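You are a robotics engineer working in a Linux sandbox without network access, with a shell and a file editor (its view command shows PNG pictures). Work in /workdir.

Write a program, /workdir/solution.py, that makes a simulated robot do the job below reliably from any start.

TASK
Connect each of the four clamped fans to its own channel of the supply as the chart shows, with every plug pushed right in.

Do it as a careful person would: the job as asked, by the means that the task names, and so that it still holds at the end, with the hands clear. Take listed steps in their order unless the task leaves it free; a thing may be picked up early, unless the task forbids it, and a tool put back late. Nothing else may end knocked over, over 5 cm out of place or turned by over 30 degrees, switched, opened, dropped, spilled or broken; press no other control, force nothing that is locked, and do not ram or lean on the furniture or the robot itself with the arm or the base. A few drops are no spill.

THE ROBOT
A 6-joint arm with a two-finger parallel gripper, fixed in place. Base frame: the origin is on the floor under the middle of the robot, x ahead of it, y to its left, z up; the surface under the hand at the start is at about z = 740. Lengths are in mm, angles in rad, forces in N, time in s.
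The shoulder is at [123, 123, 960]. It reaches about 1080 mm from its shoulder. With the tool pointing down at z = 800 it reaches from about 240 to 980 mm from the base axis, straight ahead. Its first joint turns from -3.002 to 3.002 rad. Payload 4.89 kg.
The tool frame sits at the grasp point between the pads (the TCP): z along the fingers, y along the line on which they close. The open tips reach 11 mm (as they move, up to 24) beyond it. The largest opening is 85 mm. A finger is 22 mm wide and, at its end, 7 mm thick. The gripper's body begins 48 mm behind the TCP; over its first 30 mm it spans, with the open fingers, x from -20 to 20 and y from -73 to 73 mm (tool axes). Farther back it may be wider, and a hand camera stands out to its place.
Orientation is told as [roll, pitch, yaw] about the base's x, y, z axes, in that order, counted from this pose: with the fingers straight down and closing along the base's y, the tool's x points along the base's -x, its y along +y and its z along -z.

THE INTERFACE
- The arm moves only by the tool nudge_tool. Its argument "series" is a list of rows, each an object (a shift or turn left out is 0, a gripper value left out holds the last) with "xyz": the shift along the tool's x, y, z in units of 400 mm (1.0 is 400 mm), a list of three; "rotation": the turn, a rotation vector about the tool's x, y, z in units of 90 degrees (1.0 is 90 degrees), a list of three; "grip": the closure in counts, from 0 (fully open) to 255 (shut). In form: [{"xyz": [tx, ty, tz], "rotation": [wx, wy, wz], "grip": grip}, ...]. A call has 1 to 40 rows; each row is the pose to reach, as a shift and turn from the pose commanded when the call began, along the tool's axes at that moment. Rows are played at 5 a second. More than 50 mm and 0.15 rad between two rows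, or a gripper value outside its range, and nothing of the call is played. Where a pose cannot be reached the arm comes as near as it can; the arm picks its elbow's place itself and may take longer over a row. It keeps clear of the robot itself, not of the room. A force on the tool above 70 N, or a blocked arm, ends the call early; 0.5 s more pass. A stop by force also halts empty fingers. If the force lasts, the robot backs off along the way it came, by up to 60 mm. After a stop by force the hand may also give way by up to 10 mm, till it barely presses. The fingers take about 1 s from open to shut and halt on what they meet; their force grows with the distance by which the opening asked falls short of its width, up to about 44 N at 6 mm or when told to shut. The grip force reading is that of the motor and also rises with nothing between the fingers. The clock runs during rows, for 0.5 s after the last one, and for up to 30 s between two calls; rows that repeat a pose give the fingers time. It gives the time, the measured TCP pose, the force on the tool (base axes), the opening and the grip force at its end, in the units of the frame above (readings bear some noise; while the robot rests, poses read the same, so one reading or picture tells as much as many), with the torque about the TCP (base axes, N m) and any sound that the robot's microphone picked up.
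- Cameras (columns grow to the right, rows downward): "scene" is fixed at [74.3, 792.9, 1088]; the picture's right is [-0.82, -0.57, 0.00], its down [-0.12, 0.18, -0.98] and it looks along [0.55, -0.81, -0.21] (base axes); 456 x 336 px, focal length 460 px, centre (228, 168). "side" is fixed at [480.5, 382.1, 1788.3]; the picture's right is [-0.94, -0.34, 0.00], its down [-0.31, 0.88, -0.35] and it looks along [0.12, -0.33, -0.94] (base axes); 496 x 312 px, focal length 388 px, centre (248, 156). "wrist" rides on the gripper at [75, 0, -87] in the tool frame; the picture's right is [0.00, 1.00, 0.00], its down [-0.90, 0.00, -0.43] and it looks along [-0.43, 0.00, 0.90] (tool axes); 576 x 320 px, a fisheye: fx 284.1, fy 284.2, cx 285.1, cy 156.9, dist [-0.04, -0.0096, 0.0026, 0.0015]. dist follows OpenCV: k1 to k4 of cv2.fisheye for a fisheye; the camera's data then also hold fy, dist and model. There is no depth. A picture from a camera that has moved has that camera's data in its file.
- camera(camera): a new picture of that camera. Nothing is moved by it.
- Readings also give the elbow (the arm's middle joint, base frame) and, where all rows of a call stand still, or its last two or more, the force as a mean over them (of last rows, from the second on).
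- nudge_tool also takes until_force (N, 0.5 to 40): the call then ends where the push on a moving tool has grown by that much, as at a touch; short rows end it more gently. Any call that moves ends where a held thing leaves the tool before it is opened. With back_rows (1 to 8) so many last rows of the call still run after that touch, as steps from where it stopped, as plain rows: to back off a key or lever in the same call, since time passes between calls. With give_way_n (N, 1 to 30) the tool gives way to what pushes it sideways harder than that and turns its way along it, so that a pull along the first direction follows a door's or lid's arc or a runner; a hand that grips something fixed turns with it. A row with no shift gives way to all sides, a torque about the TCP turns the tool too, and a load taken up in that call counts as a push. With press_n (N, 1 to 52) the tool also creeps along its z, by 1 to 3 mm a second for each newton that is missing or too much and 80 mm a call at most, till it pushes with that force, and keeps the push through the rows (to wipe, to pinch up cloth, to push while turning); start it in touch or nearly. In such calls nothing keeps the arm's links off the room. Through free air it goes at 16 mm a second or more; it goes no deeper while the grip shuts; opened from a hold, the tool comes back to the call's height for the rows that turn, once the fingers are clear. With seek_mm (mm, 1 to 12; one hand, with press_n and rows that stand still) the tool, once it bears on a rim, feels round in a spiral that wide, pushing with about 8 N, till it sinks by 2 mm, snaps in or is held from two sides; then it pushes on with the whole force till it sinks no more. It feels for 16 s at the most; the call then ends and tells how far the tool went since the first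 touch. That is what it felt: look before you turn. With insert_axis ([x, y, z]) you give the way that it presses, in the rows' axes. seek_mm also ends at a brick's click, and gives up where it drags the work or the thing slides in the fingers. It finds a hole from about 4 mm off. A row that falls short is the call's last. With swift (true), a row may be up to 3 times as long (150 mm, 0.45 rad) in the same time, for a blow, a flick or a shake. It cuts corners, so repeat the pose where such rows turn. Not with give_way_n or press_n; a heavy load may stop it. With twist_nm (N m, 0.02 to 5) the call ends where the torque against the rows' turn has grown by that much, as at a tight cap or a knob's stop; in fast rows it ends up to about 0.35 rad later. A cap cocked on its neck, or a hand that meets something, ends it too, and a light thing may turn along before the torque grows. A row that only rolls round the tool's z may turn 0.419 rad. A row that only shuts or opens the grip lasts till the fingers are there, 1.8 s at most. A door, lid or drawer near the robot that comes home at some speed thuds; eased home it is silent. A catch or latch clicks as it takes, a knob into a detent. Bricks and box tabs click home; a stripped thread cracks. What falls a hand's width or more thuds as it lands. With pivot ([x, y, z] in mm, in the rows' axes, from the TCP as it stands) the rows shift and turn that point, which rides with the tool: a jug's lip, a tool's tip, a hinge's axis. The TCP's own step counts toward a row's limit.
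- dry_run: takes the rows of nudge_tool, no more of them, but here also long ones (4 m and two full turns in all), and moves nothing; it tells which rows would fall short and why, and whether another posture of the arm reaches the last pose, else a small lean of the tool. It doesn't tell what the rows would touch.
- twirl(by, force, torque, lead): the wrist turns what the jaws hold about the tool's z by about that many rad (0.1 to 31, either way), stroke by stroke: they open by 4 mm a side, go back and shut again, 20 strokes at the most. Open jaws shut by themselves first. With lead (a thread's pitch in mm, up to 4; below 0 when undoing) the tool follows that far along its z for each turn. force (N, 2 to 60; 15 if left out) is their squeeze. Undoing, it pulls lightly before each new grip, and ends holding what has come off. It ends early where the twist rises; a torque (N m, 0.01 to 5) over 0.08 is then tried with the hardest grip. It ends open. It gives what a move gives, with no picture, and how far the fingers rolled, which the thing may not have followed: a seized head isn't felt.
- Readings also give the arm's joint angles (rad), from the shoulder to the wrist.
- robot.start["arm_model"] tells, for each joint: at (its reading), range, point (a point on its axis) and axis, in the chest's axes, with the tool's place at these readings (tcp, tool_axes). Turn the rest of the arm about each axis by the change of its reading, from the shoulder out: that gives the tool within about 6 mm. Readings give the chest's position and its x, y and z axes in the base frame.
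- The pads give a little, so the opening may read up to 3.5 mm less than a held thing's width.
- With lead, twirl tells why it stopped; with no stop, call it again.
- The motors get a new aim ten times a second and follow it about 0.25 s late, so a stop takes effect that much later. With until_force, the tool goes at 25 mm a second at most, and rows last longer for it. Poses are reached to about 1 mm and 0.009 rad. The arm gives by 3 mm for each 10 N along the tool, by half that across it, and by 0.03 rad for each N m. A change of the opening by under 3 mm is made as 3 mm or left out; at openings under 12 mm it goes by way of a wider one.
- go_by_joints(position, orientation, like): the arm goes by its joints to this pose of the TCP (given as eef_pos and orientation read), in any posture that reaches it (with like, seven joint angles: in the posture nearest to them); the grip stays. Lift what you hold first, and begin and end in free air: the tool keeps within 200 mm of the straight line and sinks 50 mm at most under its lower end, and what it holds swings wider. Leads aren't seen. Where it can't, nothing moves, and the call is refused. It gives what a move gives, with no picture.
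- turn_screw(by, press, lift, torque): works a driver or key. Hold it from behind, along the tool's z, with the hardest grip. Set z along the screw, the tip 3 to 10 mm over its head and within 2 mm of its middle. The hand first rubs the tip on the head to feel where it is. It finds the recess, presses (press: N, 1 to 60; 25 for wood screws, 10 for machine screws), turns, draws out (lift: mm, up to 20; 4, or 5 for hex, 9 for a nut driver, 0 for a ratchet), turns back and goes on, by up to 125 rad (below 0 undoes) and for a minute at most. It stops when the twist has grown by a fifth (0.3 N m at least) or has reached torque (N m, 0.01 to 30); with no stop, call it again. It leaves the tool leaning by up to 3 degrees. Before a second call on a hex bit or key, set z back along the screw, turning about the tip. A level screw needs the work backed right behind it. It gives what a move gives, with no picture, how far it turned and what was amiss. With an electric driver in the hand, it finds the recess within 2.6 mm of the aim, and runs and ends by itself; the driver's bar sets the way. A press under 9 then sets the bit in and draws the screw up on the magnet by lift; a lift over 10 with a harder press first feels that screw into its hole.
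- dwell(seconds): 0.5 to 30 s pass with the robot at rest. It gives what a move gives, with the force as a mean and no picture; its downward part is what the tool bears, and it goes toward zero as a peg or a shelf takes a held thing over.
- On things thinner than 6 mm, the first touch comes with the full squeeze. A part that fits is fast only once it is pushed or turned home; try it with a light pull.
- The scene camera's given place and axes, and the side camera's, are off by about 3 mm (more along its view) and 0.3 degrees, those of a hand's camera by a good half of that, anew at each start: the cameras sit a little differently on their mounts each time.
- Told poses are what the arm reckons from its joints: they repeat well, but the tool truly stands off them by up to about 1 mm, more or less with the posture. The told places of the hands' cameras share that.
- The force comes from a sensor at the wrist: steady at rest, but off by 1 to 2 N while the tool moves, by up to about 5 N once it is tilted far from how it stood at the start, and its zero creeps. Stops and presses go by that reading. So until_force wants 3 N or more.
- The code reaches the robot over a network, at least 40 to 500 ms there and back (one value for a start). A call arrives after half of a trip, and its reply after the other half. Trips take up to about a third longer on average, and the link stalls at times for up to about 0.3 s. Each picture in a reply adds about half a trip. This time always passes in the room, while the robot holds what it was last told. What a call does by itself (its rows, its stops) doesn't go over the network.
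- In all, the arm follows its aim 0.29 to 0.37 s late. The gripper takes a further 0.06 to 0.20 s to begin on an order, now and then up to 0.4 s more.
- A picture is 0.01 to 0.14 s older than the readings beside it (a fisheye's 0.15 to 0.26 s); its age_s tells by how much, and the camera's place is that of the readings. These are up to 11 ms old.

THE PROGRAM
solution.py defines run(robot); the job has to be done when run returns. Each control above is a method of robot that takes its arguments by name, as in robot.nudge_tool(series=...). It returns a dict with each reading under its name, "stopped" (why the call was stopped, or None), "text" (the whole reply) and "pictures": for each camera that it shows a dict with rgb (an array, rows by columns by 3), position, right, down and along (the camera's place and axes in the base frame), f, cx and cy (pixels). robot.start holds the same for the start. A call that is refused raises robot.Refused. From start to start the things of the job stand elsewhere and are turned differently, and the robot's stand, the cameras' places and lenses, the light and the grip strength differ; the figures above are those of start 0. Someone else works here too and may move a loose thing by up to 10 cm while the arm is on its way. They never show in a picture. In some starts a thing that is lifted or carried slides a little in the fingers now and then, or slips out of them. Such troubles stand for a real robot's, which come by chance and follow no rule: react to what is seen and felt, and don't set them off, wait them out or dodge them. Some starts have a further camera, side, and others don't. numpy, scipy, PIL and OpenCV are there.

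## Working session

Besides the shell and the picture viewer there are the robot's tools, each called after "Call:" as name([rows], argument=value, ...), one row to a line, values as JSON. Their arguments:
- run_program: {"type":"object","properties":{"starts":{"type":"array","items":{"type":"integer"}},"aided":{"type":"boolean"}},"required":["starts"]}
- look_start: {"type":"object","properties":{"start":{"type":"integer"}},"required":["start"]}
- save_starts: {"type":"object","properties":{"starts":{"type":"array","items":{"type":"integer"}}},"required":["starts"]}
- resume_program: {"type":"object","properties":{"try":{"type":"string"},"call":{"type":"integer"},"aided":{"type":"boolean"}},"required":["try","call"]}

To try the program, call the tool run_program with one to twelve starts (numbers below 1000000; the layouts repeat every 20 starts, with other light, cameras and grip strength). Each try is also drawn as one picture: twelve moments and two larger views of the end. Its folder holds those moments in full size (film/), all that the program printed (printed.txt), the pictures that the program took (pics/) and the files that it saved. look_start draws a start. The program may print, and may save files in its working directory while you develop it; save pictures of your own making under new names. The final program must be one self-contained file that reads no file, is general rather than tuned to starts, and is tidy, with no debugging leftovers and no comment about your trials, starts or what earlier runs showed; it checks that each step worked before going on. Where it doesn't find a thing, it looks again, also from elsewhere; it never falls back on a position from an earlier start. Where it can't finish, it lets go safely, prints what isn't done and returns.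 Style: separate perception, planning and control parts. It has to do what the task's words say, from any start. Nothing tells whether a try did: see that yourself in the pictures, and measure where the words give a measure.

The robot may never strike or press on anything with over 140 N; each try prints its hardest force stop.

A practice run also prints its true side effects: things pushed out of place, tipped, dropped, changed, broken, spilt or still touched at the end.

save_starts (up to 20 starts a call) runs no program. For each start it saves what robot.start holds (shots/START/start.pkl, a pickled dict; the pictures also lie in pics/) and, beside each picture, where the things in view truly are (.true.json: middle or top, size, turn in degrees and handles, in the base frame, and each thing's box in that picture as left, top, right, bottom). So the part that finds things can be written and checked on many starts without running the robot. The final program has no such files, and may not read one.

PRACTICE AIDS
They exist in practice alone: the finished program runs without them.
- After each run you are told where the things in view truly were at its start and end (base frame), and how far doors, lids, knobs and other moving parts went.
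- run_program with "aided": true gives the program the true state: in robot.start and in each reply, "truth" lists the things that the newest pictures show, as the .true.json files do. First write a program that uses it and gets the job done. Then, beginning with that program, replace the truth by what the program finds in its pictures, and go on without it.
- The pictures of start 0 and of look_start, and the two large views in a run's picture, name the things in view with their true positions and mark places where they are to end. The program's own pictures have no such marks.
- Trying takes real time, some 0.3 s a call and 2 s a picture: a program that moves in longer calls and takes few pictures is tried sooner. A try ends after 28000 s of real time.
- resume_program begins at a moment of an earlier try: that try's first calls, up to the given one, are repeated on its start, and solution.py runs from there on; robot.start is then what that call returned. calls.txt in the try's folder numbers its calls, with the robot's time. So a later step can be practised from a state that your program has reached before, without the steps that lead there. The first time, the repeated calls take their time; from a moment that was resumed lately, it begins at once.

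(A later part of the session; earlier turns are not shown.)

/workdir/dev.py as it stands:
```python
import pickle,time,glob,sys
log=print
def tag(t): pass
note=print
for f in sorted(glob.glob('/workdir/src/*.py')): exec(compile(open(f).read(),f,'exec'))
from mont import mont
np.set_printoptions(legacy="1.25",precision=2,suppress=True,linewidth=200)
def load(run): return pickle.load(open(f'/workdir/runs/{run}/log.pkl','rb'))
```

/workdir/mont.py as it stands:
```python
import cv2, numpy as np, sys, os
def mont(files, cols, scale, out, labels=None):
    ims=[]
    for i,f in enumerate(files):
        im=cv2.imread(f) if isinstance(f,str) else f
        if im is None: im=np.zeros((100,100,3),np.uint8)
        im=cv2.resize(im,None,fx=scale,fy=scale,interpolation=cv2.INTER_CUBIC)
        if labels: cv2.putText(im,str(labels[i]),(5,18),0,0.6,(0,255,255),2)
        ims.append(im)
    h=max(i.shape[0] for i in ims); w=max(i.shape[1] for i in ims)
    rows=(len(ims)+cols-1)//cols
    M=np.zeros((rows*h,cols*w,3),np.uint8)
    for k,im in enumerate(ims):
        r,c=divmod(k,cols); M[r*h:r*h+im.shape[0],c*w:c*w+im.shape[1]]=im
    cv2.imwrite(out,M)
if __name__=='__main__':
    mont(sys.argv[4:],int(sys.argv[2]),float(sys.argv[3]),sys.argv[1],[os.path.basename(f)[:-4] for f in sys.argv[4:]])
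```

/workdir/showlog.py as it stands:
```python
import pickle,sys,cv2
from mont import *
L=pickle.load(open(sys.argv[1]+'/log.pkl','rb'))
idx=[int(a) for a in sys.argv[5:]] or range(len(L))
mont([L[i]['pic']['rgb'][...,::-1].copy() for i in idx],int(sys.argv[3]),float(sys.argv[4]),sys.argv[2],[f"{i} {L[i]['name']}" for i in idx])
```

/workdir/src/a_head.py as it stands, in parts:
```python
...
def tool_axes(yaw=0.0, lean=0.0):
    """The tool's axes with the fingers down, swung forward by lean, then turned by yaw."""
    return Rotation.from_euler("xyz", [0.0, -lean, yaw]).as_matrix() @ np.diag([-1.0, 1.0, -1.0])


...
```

Call:
run_program(starts=[123,137], aided=true)

```text
start 123: the program ran to its end; ended at 599 s after 318 calls; force stops 0; side effects: none; picture: runs/022_start123/film.png
truly, at the start (base frame, mm): charging lead middle [594.0, 244.0, 744.0]; wide plug middle [717.0, 227.0, 746.0], turned -78.0 degrees; small plug middle [701.0, 310.0, 744.0], turned -78.0 degrees; charging lead middle [611.0, 180.0, 742.0]; wide plug middle [703.0, 95.0, 745.0], turned -112.0 degrees; small plug middle [735.0, 172.0, 744.0], turned -110.0 degrees; charging lead middle [622.0, -69.0, 742.0]; wide plug middle [718.0, 11.0, 745.0], turned -70.0 degrees; small plug middle [746.0, -69.0, 744.0], turned -70.0 degrees; charging lead middle [620.0, -242.0, 742.0]; wide plug middle [701.0, -146.0, 745.0], turned -60.0 degrees; small plug middle [743.0, -219.0, 744.0], turned -60.0 degrees
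truly, at the end (base frame, mm): charging lead middle [723.0, 186.0, 770.0]; wide plug middle [825.0, 68.0, 786.0], turned -90.0 degrees; small plug middle [825.0, 305.0, 794.0], turned -90.0 degrees; charging lead middle [713.0, 187.0, 764.0]; wide plug middle [825.0, 140.0, 786.0], turned -90.0 degrees; small plug middle [825.0, 220.0, 794.0], turned -90.0 degrees; charging lead middle [723.0, -7.0, 764.0]; wide plug middle [825.0, 104.0, 786.0], turned -90.0 degrees; small plug middle [825.0, -120.0, 794.0], turned -90.0 degrees; charging lead middle [719.0, -106.0, 765.0]; wide plug middle [825.0, -4.0, 786.0], turned -90.0 degrees; small plug middle [825.0, -205.0, 794.0], turned -90.0 degrees; channel chart middle [1123.0, 57.0, 873.0], turned -90.0 degrees
All four fans are connected as the chart shows.
real 537 cpu 69
w54 ok7.9 w18 ok8.3 w90 land-12,8R28:0.27 ok9.4 w-54 ok8.4 s170 ok6.7 s-255 ok7.1 s255 ok6.9 s-170 ok7.0

start 137: the program ran to its end; ended at 639 s after 318 calls; force stops 0; side effects: none; picture: runs/022_start137/film.png
truly, at the start (base frame, mm): charging lead middle [433.0, 102.0, 743.0]; wide plug middle [549.0, 56.0, 745.0], turned -92.0 degrees; small plug middle [551.0, 140.0, 744.0], turned -92.0 degrees; charging lead middle [524.0, 57.0, 742.0]; wide plug middle [645.0, 25.0, 745.0], turned -85.0 degrees; small plug middle [638.0, 109.0, 744.0], turned -85.0 degrees; charging lead middle [525.0, -93.0, 742.0]; wide plug middle [647.0, -67.0, 745.0], turned -98.0 degrees; small plug middle [636.0, -150.0, 744.0], turned -98.0 degrees; charging lead middle [485.0, -228.0, 742.0]; wide plug middle [609.0, -245.0, 745.0], turned -117.0 degrees; small plug middle [570.0, -319.0, 744.0], turned -117.0 degrees
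truly, at the end (base frame, mm): charging lead middle [573.0, 36.0, 770.0]; wide plug middle [675.0, -82.0, 786.0], turned -90.0 degrees; small plug middle [675.0, 155.0, 794.0], turned -90.0 degrees; charging lead middle [562.0, 36.0, 764.0]; wide plug middle [675.0, -10.0, 786.0], turned -90.0 degrees; small plug middle [675.0, 70.0, 794.0], turned -90.0 degrees; charging lead middle [572.0, -160.0, 766.0]; wide plug middle [675.0, -46.0, 786.0], turned -90.0 degrees; small plug middle [675.0, -270.0, 794.0], turned -90.0 degrees; charging lead middle [569.0, -251.0, 765.0]; wide plug middle [675.0, -154.0, 786.0], turned -90.0 degrees; small plug middle [675.0, -355.0, 794.0], turned -90.0 degrees; channel chart middle [971.0, -100.0, 873.0], turned -90.0 degrees
All four fans are connected as the chart shows.
real 549 cpu 74
w90 ok8.1 s-170 ok5.8 w54 land-12,0R0:0.06 ok8.6 s170 ok6.8 w-54 land-0,16R0:0.08 ok8.5 w18 ok8.0 s255 ok6.2 s-255 ok6.5
```

Call:
run_program(starts=[136,125], aided=true)

```text
start 136: the program ran to its end; ended at 701 s after 319 calls; force stops 0; side effects: none; picture: runs/023_start136/film.png
truly, at the start (base frame, mm): charging lead middle [471.0, 203.0, 743.0]; wide plug middle [595.0, 217.0, 746.0], turned -67.0 degrees; small plug middle [559.0, 292.0, 744.0], turned -64.0 degrees; charging lead middle [541.0, 143.0, 743.0]; wide plug middle [655.0, 91.0, 745.0], turned -94.0 degrees; small plug middle [661.0, 175.0, 744.0], turned -93.0 degrees; charging lead middle [574.0, 12.0, 742.0]; wide plug middle [697.0, 33.0, 745.0], turned -100.0 degrees; small plug middle [682.0, -50.0, 744.0], turned -100.0 degrees; charging lead middle [552.0, -243.0, 742.0]; wide plug middle [659.0, -178.0, 745.0], turned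 -79.0 degrees; small plug middle [675.0, -261.0, 744.0], turned -79.0 degrees
truly, at the end (base frame, mm): charging lead middle [625.0, 186.0, 766.0]; wide plug middle [725.0, 68.0, 786.0], turned -90.0 degrees; small plug middle [725.0, 305.0, 794.0], turned -90.0 degrees; charging lead middle [612.0, 174.0, 764.0]; wide plug middle [725.0, 140.0, 786.0], turned -90.0 degrees; small plug middle [725.0, 220.0, 794.0], turned -90.0 degrees; charging lead middle [623.0, -7.0, 764.0]; wide plug middle [725.0, 104.0, 786.0], turned -90.0 degrees; small plug middle [725.0, -120.0, 794.0], turned -90.0 degrees; charging lead middle [619.0, -107.0, 765.0]; wide plug middle [725.0, -4.0, 786.0], turned -90.0 degrees; small plug middle [725.0, -205.0, 794.0], turned -90.0 degrees; channel chart middle [1021.0, 50.0, 873.0], turned -90.0 degrees
All four fans are connected as the chart shows.
real 537 cpu 74
w-54 ok8.1 s-255 ok7.4 s170 ok6.3 w90 ok8.5 w54 land-12,-0R0:0.06 ok8.2 s-170 ok6.7 w18 land0,8R0:0.04 ok7.9 s255 ok6.2

start 125: the program ran to its end; ended at 572 s after 317 calls; force stops 0; side effects: none; picture: runs/023_start125/film.png
truly, at the start (base frame, mm): charging lead middle [655.0, 208.0, 742.0]; wide plug middle [780.0, 210.0, 745.0], turned -69.0 degrees; small plug middle [750.0, 289.0, 744.0], turned -69.0 degrees; charging lead middle [623.0, 102.0, 742.0]; wide plug middle [744.0, 71.0, 745.0], turned -85.0 degrees; small plug middle [736.0, 154.0, 744.0], turned -85.0 degrees; charging lead middle [637.0, -65.0, 742.0]; wide plug middle [756.0, -27.0, 745.0], turned -92.0 degrees; small plug middle [753.0, -111.0, 744.0], turned -92.0 degrees; charging lead middle [567.0, -67.0, 743.0]; wide plug middle [691.0, -83.0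, 745.0], turned -117.0 degrees; small plug middle [652.0, -158.0, 744.0], turned -117.0 degrees
truly, at the end (base frame, mm): charging lead middle [723.0, 136.0, 769.0]; wide plug middle [825.0, 18.0, 785.0], turned -90.0 degrees; small plug middle [825.0, 255.0, 794.0], turned -90.0 degrees; charging lead middle [712.0, 139.0, 764.0]; wide plug middle [825.0, 90.0, 786.0], turned -90.0 degrees; small plug middle [825.0, 170.0, 794.0], turned -90.0 degrees; charging lead middle [723.0, -56.0, 763.0]; wide plug middle [825.0, 54.0, 785.0], turned -90.0 degrees; small plug middle [825.0, -170.0, 794.0], turned -90.0 degrees; charging lead middle [719.0, -156.0, 765.0]; wide plug middle [825.0, -54.0, 786.0], turned -90.0 degrees; small plug middle [825.0, -255.0, 794.0], turned -90.0 degrees; channel chart middle [1121.0, 0.0, 873.0], turned -90.0 degrees
All four fans are connected as the chart shows.
real 489 cpu 71
w54 ok9.0 w18 ok9.1 s-255 ok6.9 s170 ok7.4 w90 ok9.5 w-54 land40,-0FR0:0.15 ok9.4 s-170 ok7.3 s255 ok7.7
```

```bash
cd /workdir && grep -n -m3 'NOTE w18' runs/020_start132/trace.txt; grep -E 'pic .* (hover|held)' runs/020_start132/trace.txt | sed -n '13,40p' | tr '\n' ' '; python showlog.py runs/020_start132 v/a.png 3 0.8 59 60 61 62 63 64 65 77 86 87 88 89; cat inhand.py | head -20; grep -E 'tip \[|MISS|NOTE' runs/020_start132/trace.txt | sed -n '26,48p'
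```

```text
268:    NOTE w18
408:    NOTE w18
498:    NOTE w18
[207] pic 67 hover [217] pic 68 held [276] pic 85 hover [283] pic 86 held [310] pic 95 hover [317] pic 96 held [376] pic 113 hover [393] pic 118 hover [411] pic 124 hover [419] pic 125 held [477] pic 142 hover [495] pic 147 hover [503] pic 148 held [561] pic 165 hover [584] pic 171 hover [592] pic 172 held [612] pic 179 hover [631] pic 184 hover [650] pic 189 hover [669] pic 194 hover exec(open('dev.py').read())
for run in sys.argv[1:]:
    L=load(run); print('==',run); line=''
    for i,l in enumerate(L):
        if l['name'] in('held','up','stage','pre','in') and l['truth']:
            R=Rotation.from_euler('xyz',l['o']).as_matrix()@tool_axes()
            ts=[t for t in l['truth'] if 'plug' in t['name']]
            t=min(ts,key=lambda t:np.linalg.norm(t['centre']-l['p']-R[:,2]*20))
            d=R.T@(t['centre']-l['p'])
            if l['name']=='held': print(line); line=f"{i} {t['name'][0]} "
            line+=f"| {-d[0]:.1f} {d[1]:.1f} {d[2]:.1f} y{t['yaw']+90-np.degrees(l['o'][2]):.0f} t{t['tilt']} "
    print(line)
    NOTE ok10.1
    NOTE w18
    NOTE land-36,24R55:0.66
    tip [-27.5   0.9  24.2] False height 5.7000000000000455
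    tip [-27.5    0.9   24.46] False
    NOTE MISS7.8
    tip [-27.5    0.9   25.27] False
    NOTE MISS5.8
    tip [-27.5    0.9   26.61] False
    NOTE MISS1.6
    tip [-27.5    0.9   26.61] False
    NOTE MISS6.1
    tip [-27.5    0.9   26.88] False
    NOTE MISS1.2
    tip [-26.25   0.9   25.53] False
    NOTE MISS-0.0
    NOTE s255
    tip [-23.5   0.9  20.6] False height 1.1000000000000227
    tip [-23.5    0.9   21.96] False
    NOTE MISS0.9
    tip [-22.62   0.9   20.07] False
    NOTE ok6.6
    NOTE w18
```

View /workdir/v/a.png

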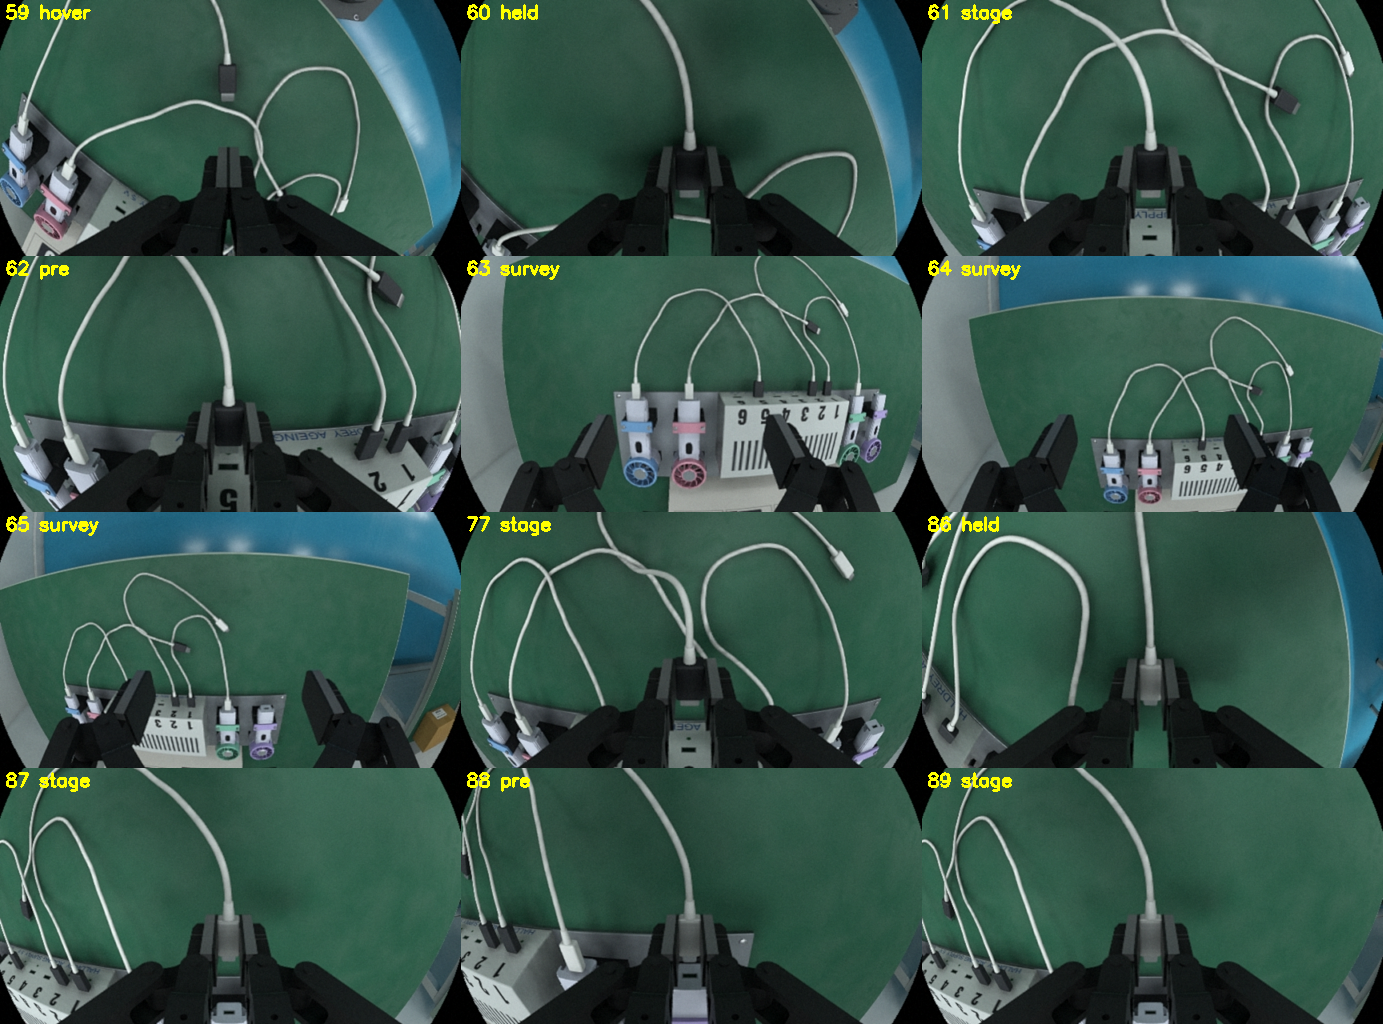

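```bash
cd /workdir && cat > inhand2.py <<'EOF'
exec(open('dev.py').read())
import re
run=sys.argv[1]; a,b=int(sys.argv[2]),int(sys.argv[3])
L=load(run); T=open(f'runs/{run}/trace.txt').read()
for i,l in enumerate(L):
    if a<=i<=b and l['name'] in('held','stage') and l['truth']:
        R=Rotation.from_euler('xyz',l['o']).as_matrix()@tool_axes()
        ts=[t for t in l['truth'] if 'plug' in t['name']]
        t=min(ts,key=lambda t:np.linalg.norm(t['centre']-l['p']-R[:,2]*20))
        d=R.T@(t['centre']-l['p'])
        seg=T.split(f'pic {i} ')[1]; est=re.search(r'tip (.*)',seg).group(1); nt=re.search(r'NOTE (.*)',seg).group(1)
        print(i,l['name'],t['name'][0],d,'yaw',round(t['yaw']+90-np.degrees(l['o'][2])),'tilt',t['tilt'],t['size'],'gap',l['gap'],est[:45],nt)
print(t)
EOF
python inhand2.py 020_start132 59 160; python crop.py 2>&1 | tail -1; cat crop.py
```

```text
60 held w [-2.45  0.3  19.5 ] yaw 0 tilt 91 [17.0, 11.0, 47.0] gap 17.2 [-26.    0.9  21. ] False height 2.5 ok10.1
61 stage w [-2.36  0.24 19.6 ] yaw 0 tilt 91 [17.0, 11.0, 47.0] gap 16.8 [-26.     0.9   21.52] False ok10.1
68 held w [-3.87  0.72 21.69] yaw 0 tilt 87 [17.0, 11.0, 47.0] gap 17.2 [-27.5   0.9  24.2] False height 5.7000000000 MISS7.8
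69 stage w [-3.1   0.38 21.  ] yaw 0 tilt 87 [17.0, 11.0, 47.0] gap 16.8 [-27.5    0.9   24.46] False MISS7.8
71 stage w [-3.26  0.07 21.01] yaw 0 tilt 85 [17.0, 11.0, 47.0] gap 16.8 [-27.5    0.9   25.27] False MISS5.8
73 stage w [-3.23  0.17 21.71] yaw 0 tilt 84 [17.0, 11.0, 47.0] gap 16.8 [-27.5    0.9   26.61] False MISS1.6
75 stage w [-3.51  0.4  21.41] yaw 0 tilt 84 [17.0, 11.0, 47.0] gap 16.8 [-27.5    0.9   26.61] False MISS6.1
77 stage w [-3.5   0.25 21.8 ] yaw 0 tilt 83 [17.0, 11.0, 47.0] gap 16.8 [-27.5    0.9   26.88] False MISS1.2
79 stage w [-3.49  0.24 21.82] yaw 0 tilt 84 [17.0, 11.0, 47.0] gap 16.8 [-26.25   0.9   25.53] False MISS-0.0
86 held s [-2.38 -0.01 20.1 ] yaw 0 tilt 90 [13.0, 9.0, 42.0] gap 12.7 [-23.5   0.9  20.6] False height 1.1000000000 MISS0.9
87 stage s [-2.24 -0.19 20.61] yaw 0 tilt 90 [13.0, 9.0, 42.0] gap 13.3 [-23.5    0.9   21.96] False MISS0.9
89 stage s [-2.36 -0.39 20.61] yaw 0 tilt 93 [13.0, 9.0, 42.0] gap 12.7 [-22.62   0.9   20.07] False ok6.6
96 held w [-2.3   0.19 20.81] yaw 0 tilt 83 [17.0, 11.0, 47.0] gap 16.8 [-22.75   0.9   22.3 ] False height 3.7999999 MISS2.4
97 stage w [-2.3  -0.42 20.81] yaw 0 tilt 83 [17.0, 11.0, 47.0] gap 17.2 [-22.75   0.9   21.76] False MISS2.4
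99 stage w [-2.46 -0.25 20.12] yaw 0 tilt 83 [17.0, 11.0, 47.0] gap 16.8 [-22.75   0.9   21.49] False MISS2.5
101 stage w [-2.66  0.08 19.62] yaw 0 tilt 84 [17.0, 11.0, 47.0] gap 16.8 [-22.75   0.9   20.68] False MISS2.6
103 stage w [-2.64 -0.06 19.69] yaw 0 tilt 83 [17.0, 11.0, 47.0] gap 16.8 [-22.75   0.9   21.22] False MISS-2.4
105 stage w [-2.4   0.2  20.71] yaw 0 tilt 84 [17.0, 11.0, 47.0] gap 16.8 [-25.12   0.9   23.92] False MISS4.5
107 stage w [-1.94  0.42 20.41] yaw 1 tilt 83 [17.0, 11.0, 47.0] gap 16.8 [-25.12   0.9   24.19] False MISS0.3
125 held w [ 2.72 -0.52 11.5 ] yaw 0 tilt 61 [17.0, 11.0, 47.0] gap 16.8 [-12.75   0.9   19.  ] False height 0.5 MISS-4.8
126 stage w [ 2.56 -0.53 11.89] yaw 0 tilt 61 [17.0, 11.0, 47.0] gap 16.8 [-12.75   0.9   19.  ] False MISS-4.8
128 stage w [ 3.05 -0.12 12.39] yaw 0 tilt 61 [17.0, 11.0, 47.0] gap 16.8 [-17.5    0.9   24.89] False MISS1.3
130 stage w [ 2.92 -0.03 12.19] yaw 0 tilt 63 [17.0, 11.0, 47.0] gap 16.8 [-16.24   0.9   21.98] False MISS0.2
132 stage w [ 2.85 -0.44 12.99] yaw 0 tilt 63 [17.0, 11.0, 47.0] gap 16.8 [-16.08   0.9   22.27] False MISS-0.7
134 stage w [ 2.54  0.22 12.09] yaw 0 tilt 63 [17.0, 11.0, 47.0] gap 16.8 [-16.75   0.9   22.27] False MISS0.8
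136 stage w [ 3.36 -0.22 12.78] yaw 0 tilt 63 [17.0, 11.0, 47.0] gap 16.8 [-15.98   0.9   21.1 ] False MISS-1.5
148 held w [ 3.71  0.01 18.09] yaw 0 tilt 85 [17.0, 11.0, 47.0] gap 17.2 [-17.5   0.9  19.6] False height 1.1000000000 MISS3.4
149 stage w [ 3.88  0.41 18.88] yaw 0 tilt 85 [17.0, 11.0, 47.0] gap 17.2 [-17.5    0.9   19.32] False MISS3.4
151 stage w [ 3.66  0.22 18.39] yaw 0 tilt 85 [17.0, 11.0, 47.0] gap 16.8 [-17.5   0.9  19.6] False MISS3.3
153 stage w [ 3.63 -0.54 19.  ] yaw 0 tilt 85 [17.0, 11.0, 47.0] gap 16.8 [-17.5   0.9  19.6] False MISS3.3
155 stage w [ 3.24  0.51 18.79] yaw 1 tilt 85 [17.0, 11.0, 47.0] gap 16.8 [-17.5    0.9   19.32] False MISS-1.7
157 stage w [ 3.6  -0.01 19.  ] yaw 0 tilt 84 [17.0, 11.0, 47.0] gap 16.8 [-19.17   0.9   21.84] False MISS5.0
159 stage w [ 3.4   0.06 18.8 ] yaw 0 tilt 84 [17.0, 11.0, 47.0] gap 16.8 [-19.17   0.9   21.56] False MISS0.0
{'name': 'wide plug', 'centre': [678.0, -31.0, 813.0], 'size': [17.0, 11.0, 47.0], 'yaw': -91.0, 'tilt': 84, 'foot_top_z': [806.0, 821.0]}
IndexError: list index out of range
import pickle,sys,cv2
from mont import *
L=pickle.load(open(sys.argv[1]+'/log.pkl','rb'))
idx=[int(a) for a in sys.argv[3:]]
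mont([np.clip(255*(L[i]['pic']['rgb'][140:320,235:335,::-1]/255.)**0.6,0,255).astype(np.uint8) for i in idx],5,3.8,sys.argv[2],[f"{i} {L[i]['name']}" for i in idx])
```

```bash
cd /workdir && ls && wc -l src/*.py && cat build.sh && cat src/a_head.py src/b_view.py src/c_rig.py
```

```text
__pycache__
build.sh
cam.py
crop.py
dev.py
dev_tail.py
e1.py
e2.py
e3.py
e4.py
e5.py
e6.py
e7.py
ed.py
exp_pull.py
hist.py
inhand.py
inhand2.py
lands.py
m1.py
m2.py
m3.py
mont.py
pics
rigs.pkl
runs
shots
showlog.py
solution.py
src
start0
stress.py
t1.py
t10.py
t11.py
t12.py
t13.py
t2.py
t3.py
t4.py
t5.py
t6.py
t7.py
t8.py
t9.py
v
xlib.py
  134 src/a_head.py
   74 src/b_view.py
  159 src/c_rig.py
  198 src/d_plugs.py
  191 src/e_plan.py
   79 src/g_arm.py
  390 src/h_job.py
 1225 total
cd /workdir
if [ -z "$1" ]; then cat src/*.py dev_tail.py > solution.py; else (cat src/*.py dev_tail.py; echo "NOISE,DROP=$1,$2"; cat stress.py) > solution.py; fi
python -m py_compile solution.py
"""Connects four clamped fans to the supply channels that the chart gives.

Lengths are in mm, angles in rad, forces in N. The rig's own frame has its origin on the
table under the middle of the supply's face, x into the supply, y to the left and z up.
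"""
import collections
import functools
import itertools
from dataclasses import dataclass, replace

import cv2
import numpy as np
from scipy import ndimage, optimize
from scipy.spatial.transform import Rotation

# --------------------------------------------------------------------------------------
# Shapes of the things and of the hand
# --------------------------------------------------------------------------------------

X_AXIS, Y_AXIS, UP = np.eye(3)
TABLE_Z = 740.0

SUPPLY_DEPTH, SUPPLY_WIDTH, SUPPLY_TOP = 130.0, 234.0, 88.0
PLATE_FRONT, PLATE_WIDTH = -10.0, 624.0
STRAP_X, STRAP_TOP = 42.0, 72.0
CHART_LEAN, CHART_FOOT = np.radians(35), np.array([200.0, 0.0, 55.0])
CORD_LENGTH, CORD_RADIUS, BOOT_LENGTH = 390.0, 1.8, 10.0
FINGER_WIDTH, FINGER_DEPTH, FINGER_TIP = 22.0, 7.0, 24.0


@dataclass(frozen=True)
class Kind:
    """A kind of plug: its body, its metal tip and the socket that takes it."""
    name: str
    length: float
    width: float
    height: float
    tip_length: float
    tip_width: float
    tip_height: float
    opening: tuple
    socket_z: float

    def __repr__(self): return self.name  #DEV


WIDE = Kind("wide", 27.0, 16.5, 11.0, 10.0, 12.0, 4.5, (13.7, 6.0), 45.6)
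SMALL = Kind("small", 25.0, 12.8, 9.0, 7.0, 8.3, 2.5, (10.0, 4.0), 54.2)


@dataclass(frozen=True)
class Socket:
    name: str
    kind: Kind
    y: float

    @property
    def spot(self):
        return np.array([0.0, self.y, self.kind.socket_z])

    @property
    def tail(self):
        """Where the cord leaves a plug that sits in this socket."""
        return self.spot - (self.kind.length + BOOT_LENGTH) * X_AXIS


@dataclass(frozen=True)
class Plug:
    """A loose plug in the rig's frame: its body's middle, the way it points, how clearly it showed."""
    kind: Kind
    x: float
    y: float
    yaw: float
    score: float = 0.0

    def point(self, ahead=0.0, left=0.0, up=0.0):
        return (np.array([self.x, self.y, up]) + ahead * heading(self.yaw)
                + left * heading(self.yaw + np.pi / 2))

    @property
    def tail(self):
        """Where the cord leaves the plug."""
        return self.point(-self.kind.length / 2 - BOOT_LENGTH, up=self.kind.height / 2)

    def moved(self, ahead=0.0, left=0.0, turn=0.0):
        x, y, _ = self.point(ahead, left)
        return replace(self, x=float(x), y=float(y), yaw=self.yaw + turn)

    def covers(self, points, margin):
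        """Whether points lie within a margin of the plug or of the straight start of its cord."""
        offset = points - self.point()
        ahead, aside = offset @ heading(self.yaw), abs(offset @ heading(self.yaw + np.pi / 2)) - margin
        on_body = (abs(ahead) < self.kind.length / 2 + BOOT_LENGTH + margin) & (aside < self.kind.width / 2)
        return on_body | ((ahead < 0) & (aside < 2 * CORD_RADIUS))

    def distance(self, other):
        return float(np.hypot(self.x - other.x, self.y - other.y))


CHANNELS = tuple(Socket(f"channel {n}", WIDE, 126.0 - 36.0 * n) for n in range(1, 7))
FANS = tuple(Socket(f"fan {n} from the left", SMALL, y)
             for n, y in enumerate((255.0, 170.0, -170.0, -255.0), 1))


def heading(angle):
    return np.array([np.cos(angle), np.sin(angle), 0.0])


def wrap(angle):
    return (angle + np.pi) % (2 * np.pi) - np.pi


def tool_axes(yaw=0.0, lean=0.0):
    """The tool's axes with the fingers down, swung forward by lean, then turned by yaw."""
    return Rotation.from_euler("xyz", [0.0, -lean, yaw]).as_matrix() @ np.diag([-1.0, 1.0, -1.0])


@dataclass(frozen=True)
class Frame:
    """An upright frame on the table."""
    x: float
    y: float
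    yaw: float

    @property
    def axes(self):
        return np.column_stack([heading(self.yaw), heading(self.yaw + np.pi / 2), UP])

    def to_base(self, points):
        return np.asarray(points, float) @ self.axes.T + [self.x, self.y, TABLE_Z]

    def from_base(self, points):
        return (np.asarray(points, float) - [self.x, self.y, TABLE_Z]) @ self.axes


# --------------------------------------------------------------------------------------
# Perception: the hand camera
# --------------------------------------------------------------------------------------

FINGER_ROW = 180
SOLID, LIGHT, DARK, SEEN = range(4)


class View:
    """A fisheye picture together with the place it was taken from."""

    def __init__(self, picture, mount=np.zeros(6)):
        """mount: the camera's shift and turn off its told pose, in its own axes."""
        self.rgb = np.asarray(picture["rgb"], np.float32)
        self.grey = self.rgb.mean(axis=2)
        u, _, vt = np.linalg.svd([picture["right"], picture["down"], picture["along"]])
        self.told = np.array(picture["position"], float), u @ vt
        self.remount(mount)
        self.focal = np.array([picture["f"], picture.get("fy", picture["f"])], float)
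        self.centre = np.array([picture["cx"], picture["cy"]], float)
        self.bend = np.append(np.asarray(picture["dist"], float)[::-1], 1.0)

    def remount(self, mount):
        origin, axes = self.told
        self.origin = origin + mount[:3] @ axes
        self.axes = Rotation.from_rotvec(mount[3:]).as_matrix() @ axes

    def project(self, points):
        local = (np.asarray(points, float) - self.origin) @ self.axes.T
        radius = np.hypot(local[..., 0], local[..., 1]) + 1e-9
        angle = np.arctan2(radius, local[..., 2])
        scale = angle * np.polyval(self.bend, angle ** 2) / radius
        return local[..., :2] * scale[..., None] * self.focal + self.centre

    def rays(self, pixels):
        offset = (np.asarray(pixels, float) - self.centre) / self.focal
        bent = np.linalg.norm(offset, axis=-1, keepdims=True) + 1e-9
        angle = bent
        for _ in range(8):
            angle = bent / np.polyval(self.bend, angle ** 2)
        return np.concatenate([offset * np.sin(angle) / bent, np.cos(angle)], axis=-1) @ self.axes

    def on_plane(self, pixels, point, normal):
        """Where the pixels' rays meet the plane through the point."""
        rays = self.rays(pixels)
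        return self.origin + rays * (((point - self.origin) @ normal) / (rays @ normal))[..., None]

    def sample(self, image, points):
        """The values of an image of this view at a two-dimensional array of points."""
        pixels = self.project(points).astype(np.float32)
        return cv2.remap(image, pixels[..., 0], pixels[..., 1], cv2.INTER_LINEAR)

    def layers(self):
        """For each pixel of a view of the table, from 0 to 1: SOLID, LIGHT, DARK and SEEN."""
        red, green = self.rgb[..., 0], self.rgb[..., 1]
        tint = (green - red) / (green + red + 10)
        middle = np.s_[50:FINGER_ROW, 150:-150]
        table = tint[middle] >= np.percentile(tint[middle], 30)
        gain = red / np.median(red[middle][table])
        solid = np.clip(2.0 * (0.8 - tint / np.median(tint[middle][table])), 0, 1)
        light = np.clip((gain - 1.4) / 1.4, 0, 1)
        dark = solid * np.clip((2.0 - gain) / 0.6, 0, 1)
        rows, columns = np.indices(red.shape)
        seen = (rows < FINGER_ROW) & (np.hypot(columns - self.centre[0], rows - self.centre[1]) < 270)
        return np.dstack([solid, light, dark, seen]).astype(np.float32)


def lattice(origin, row_axis, rows, column_axis, columns):
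    """Points on a plane, at the given distances along its two axes."""
    return (np.asarray(origin, float) + np.asarray(rows)[:, None, None] * np.asarray(row_axis)
            + np.asarray(columns)[None, :, None] * np.asarray(column_axis))


# --------------------------------------------------------------------------------------
# Perception: the supply, the sockets and the chart
# --------------------------------------------------------------------------------------

def supply_top_pattern(step):
    """The white top of the supply with its vents and numbers; rows run along the rig's x."""
    x, y = np.meshgrid(np.arange(0, SUPPLY_DEPTH, 0.5), np.arange(0, SUPPLY_WIDTH, 0.5)
                       - SUPPLY_WIDTH / 2, indexing="ij")
    vents = (x > 60) & (x < 117) & (abs(y) < 104) & (abs(y % 11.6 - 5.8) < 2.3)
    numbers = (x > 7) & (x < 33) & (abs(y) < 108) & (abs(y % 36 - 18) < 6)
    pattern = (1 - 0.9 * vents - 0.6 * numbers).astype(np.float32)
    return cv2.resize(cv2.GaussianBlur(pattern, (0, 0), 3), None, fx=0.5 / step, fy=0.5 / step,
                      interpolation=cv2.INTER_AREA)


def find_supply(view):
    """The rig's frame, roughly, from the pattern on the supply's top; None if it isn't seen."""
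    step = 2.0
    pattern = supply_top_pattern(step)
    span = np.arange(-440, 440, step)
    middle = view.on_plane(view.centre, (TABLE_Z + SUPPLY_TOP) * UP, UP)
    dither = (np.indices((len(span), len(span))).sum(axis=0) % 2 * 4).astype(np.float32)
    best_score, best = 0.55, None
    for yaw in np.radians(np.arange(-40, 41, 2)):
        points = lattice(middle, heading(yaw), span, heading(yaw + np.pi / 2), span)
        top = view.sample(view.grey, points)
        fine = top - cv2.GaussianBlur(top, (0, 0), 12) + dither
        _, score, _, (column, row) = cv2.minMaxLoc(
            cv2.matchTemplate(fine, pattern, cv2.TM_CCOEFF_NORMED))
        if score > best_score:
            corner = points[row, column] - step / 2 * (heading(yaw) + heading(yaw + np.pi / 2))
            front = corner + SUPPLY_WIDTH / 2 * heading(yaw + np.pi / 2)
            best_score, best = score, Frame(float(front[0]), float(front[1]), float(yaw))
    log("supply", best, best_score)
    return best


def find_opening(view, rig, spot, size, reach):
    """The middle of a socket's dark opening within reach of a spot on the rig's face, or None."""
    step, margin = 0.25, 2.5
    across, upward = (np.arange(-half, half + step / 2, step) for half in np.divide(size, 2) + margin)
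    pattern = (np.clip(2 * (abs(upward) - size[1] / 2) + 0.5, 0, 1)[:, None]
               + np.clip(2 * (abs(across) - size[0] / 2) + 0.5, 0, 1)).clip(0, 1).astype(np.float32)
    pattern = cv2.GaussianBlur(pattern, (0, 0), 2, borderType=cv2.BORDER_REPLICATE)
    rows, columns = (np.arange(axis[0] - far, axis[-1] + far + step / 2, step)
                     for axis, far in zip((upward, across), reach[::-1]))
    face = view.sample(view.grey, rig.to_base(lattice(spot, UP, rows, Y_AXIS, columns)))
    face = face + np.indices(face.shape).sum(axis=0) % 2
    match = cv2.matchTemplate(face.astype(np.float32), pattern, cv2.TM_CCOEFF_NORMED)
    _, score, _, (column, row) = cv2.minMaxLoc(match)
    if score < 0.72 or not (0 < row < match.shape[0] - 1 and 0 < column < match.shape[1] - 1):
        return None
    row, column = row + peak_offset(match[row - 1:row + 2, column]), \
        column + peak_offset(match[row, column - 1:column + 2])
    return rig.to_base(spot + [0, column * step - reach[0], row * step - reach[1]])


def peak_offset(values):
    """Where a parabola through three values has its top, counted from the middle one."""
    return float(0.5 * (values[0] - values[2]) / (values[0] - 2 * values[1] + values[2] - 1e-9))


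def fit_rig(views, rough):
    """The rig's frame and the camera's mount that best explain the sockets seen, or None."""
    sightings = []
    for view, socket in itertools.product(views, CHANNELS + FANS):
        place = rough.to_base(socket.spot)
        sight = place - view.origin
        distance = np.linalg.norm(sight)
        if sight @ heading(rough.yaw) > 0.4 * distance and distance < 330 \
                and 10 < view.project(place)[1] < FINGER_ROW:
            found = find_opening(view, rough, socket.spot, socket.kind.opening, (9, 9))
            if found is not None:
                sightings.append((view, socket, view.project(found)))
    if len({socket for _, socket, _ in sightings}) < 8:
        return None

    def unpack(values):
        return (Frame(rough.x + values[0], rough.y + values[1], rough.yaw + values[2] / 1000),
                values[3:] * [1, 1, 1, 0.001, 0.001, 0.001])

    def misses(values):
        rig, mount = unpack(values)
        for view in views:
            view.remount(mount)
        seen = [view.project(rig.to_base(socket.spot)) - pixel for view, socket, pixel in sightings]
        return np.append(np.ravel(seen) / 0.3, values[3:] / [1.5, 1.5, 2.5, 3, 3, 3])

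    fit = optimize.least_squares(misses, np.zeros(9), loss="soft_l1")
    log("rig", len(sightings), fit.x, np.median(abs(fit.fun)))
    return unpack(fit.x) if np.median(abs(misses(fit.x))) < 3 else None


def glyph(ink):
    """The largest mark in a patch, cut out and brought to a standard size, or None."""
    ink = ink - np.percentile(ink, 20)
    count, labels, stats, _ = cv2.connectedComponentsWithStats(np.uint8(ink > 0.5 * np.percentile(ink, 97)))
    if count < 2:
        return None
    left, top, width, height, _ = stats[1 + np.argmax(stats[1:, cv2.CC_STAT_AREA])]
    patch = cv2.getRectSubPix(ink.astype(np.float32), (int(0.75 * height) + 1, int(height)),
                              (left + width / 2 - 0.5, top + height / 2 - 0.5))
    patch = cv2.GaussianBlur(cv2.resize(patch, (24, 32), interpolation=cv2.INTER_AREA), (0, 0), 1)
    patch = patch - patch.mean()
    return patch / (np.linalg.norm(patch) + 1e-9)


def hue(colour, white):
    """A colour's direction round the colour circle, judged against a white beside it."""
    red, green, blue = colour / white
    tint = complex(red - (green + blue) / 2, (green - blue) * np.sqrt(3) / 2)
    return tint / (abs(tint) + 1e-9)


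def median_colour(view, points):
    return np.median(view.sample(view.rgb, points).reshape(-1, 3), axis=0)


def read_chart(chart_view, rig_view, rig):
    """Each fan's channel, or None if the chart can't be read for sure.

    The chart's numbers are compared with those on the supply, its colours with the fans' straps.
    """
    numbers = [glyph(-rig_view.sample(rig_view.grey, rig.to_base(lattice(
        [0, channel.y, 75], -UP, np.arange(-12, 14, 0.5), -Y_AXIS, np.arange(-13, 13, 0.5)))))
        for channel in CHANNELS]
    near = np.arange(-4.0, 5.0)
    white = median_colour(rig_view, rig.to_base(lattice([45, 0, SUPPLY_TOP], X_AXIS, near, Y_AXIS, 20 * near)))
    straps = [hue(median_colour(rig_view, rig.to_base(lattice(
        [STRAP_X, fan.y, STRAP_TOP], X_AXIS, near, Y_AXIS, 2 * near))), white) for fan in FANS]

    slope = np.array([np.sin(CHART_LEAN), 0, np.cos(CHART_LEAN)])
    points = rig.to_base(lattice(CHART_FOOT, slope, np.arange(200, -20, -1.0), Y_AXIS, np.arange(280, -280, -1.0)))
    sheet = chart_view.sample(chart_view.rgb, points)
    grey = sheet.mean(axis=2)
    dark = ndimage.binary_fill_holes(ndimage.binary_closing(grey < 0.6 * np.median(grey), iterations=3))
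    _, _, stats, _ = cv2.connectedComponentsWithStats(np.uint8(ndimage.binary_opening(dark, iterations=4)))
    entries = []
    for left, top, width, height, area in stats[1:]:
        if 38 < width < 62 and 36 < height < 60 and area > 0.8 * width * height:
            rows, columns = np.indices(grey.shape)
            radius = np.hypot(rows - (top - 1.43 * height), columns - (left + width / 2)) / width
            if (radius < 0.4).any():
                tint = hue(np.median(sheet[abs(radius - 0.28) < 0.07], axis=0),
                           np.median(sheet[abs(radius - 0.65) < 0.1], axis=0))
                entries.append((tint, glyph(grey[top + 3:top + height - 3, left + 5:left + width - 5])))
    if len(entries) != len(FANS) or any(g is None for g in numbers + [g for _, g in entries]):
        return None
    likeness = np.array([[np.sum(mark * number) for number in numbers] for _, mark in entries])
    unlike = np.array([[abs(strap - tint) for tint, _ in entries] for strap in straps])
    _, entry_of_fan = optimize.linear_sum_assignment(unlike)
    channels = likeness.argmax(axis=1)[entry_of_fan]
    log("chart", channels + 1, likeness.max(axis=1), np.sort(likeness)[:, -2], unlike[range(4), entry_of_fan], np.sort(unlike)[:, 1])
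    if len(set(channels)) < len(FANS) or likeness.max(axis=1).min() < 0.6 \
            or unlike[range(len(FANS)), entry_of_fan].max() > 0.7:
        return None
    return {fan: CHANNELS[index] for fan, index in zip(FANS, channels)}
```

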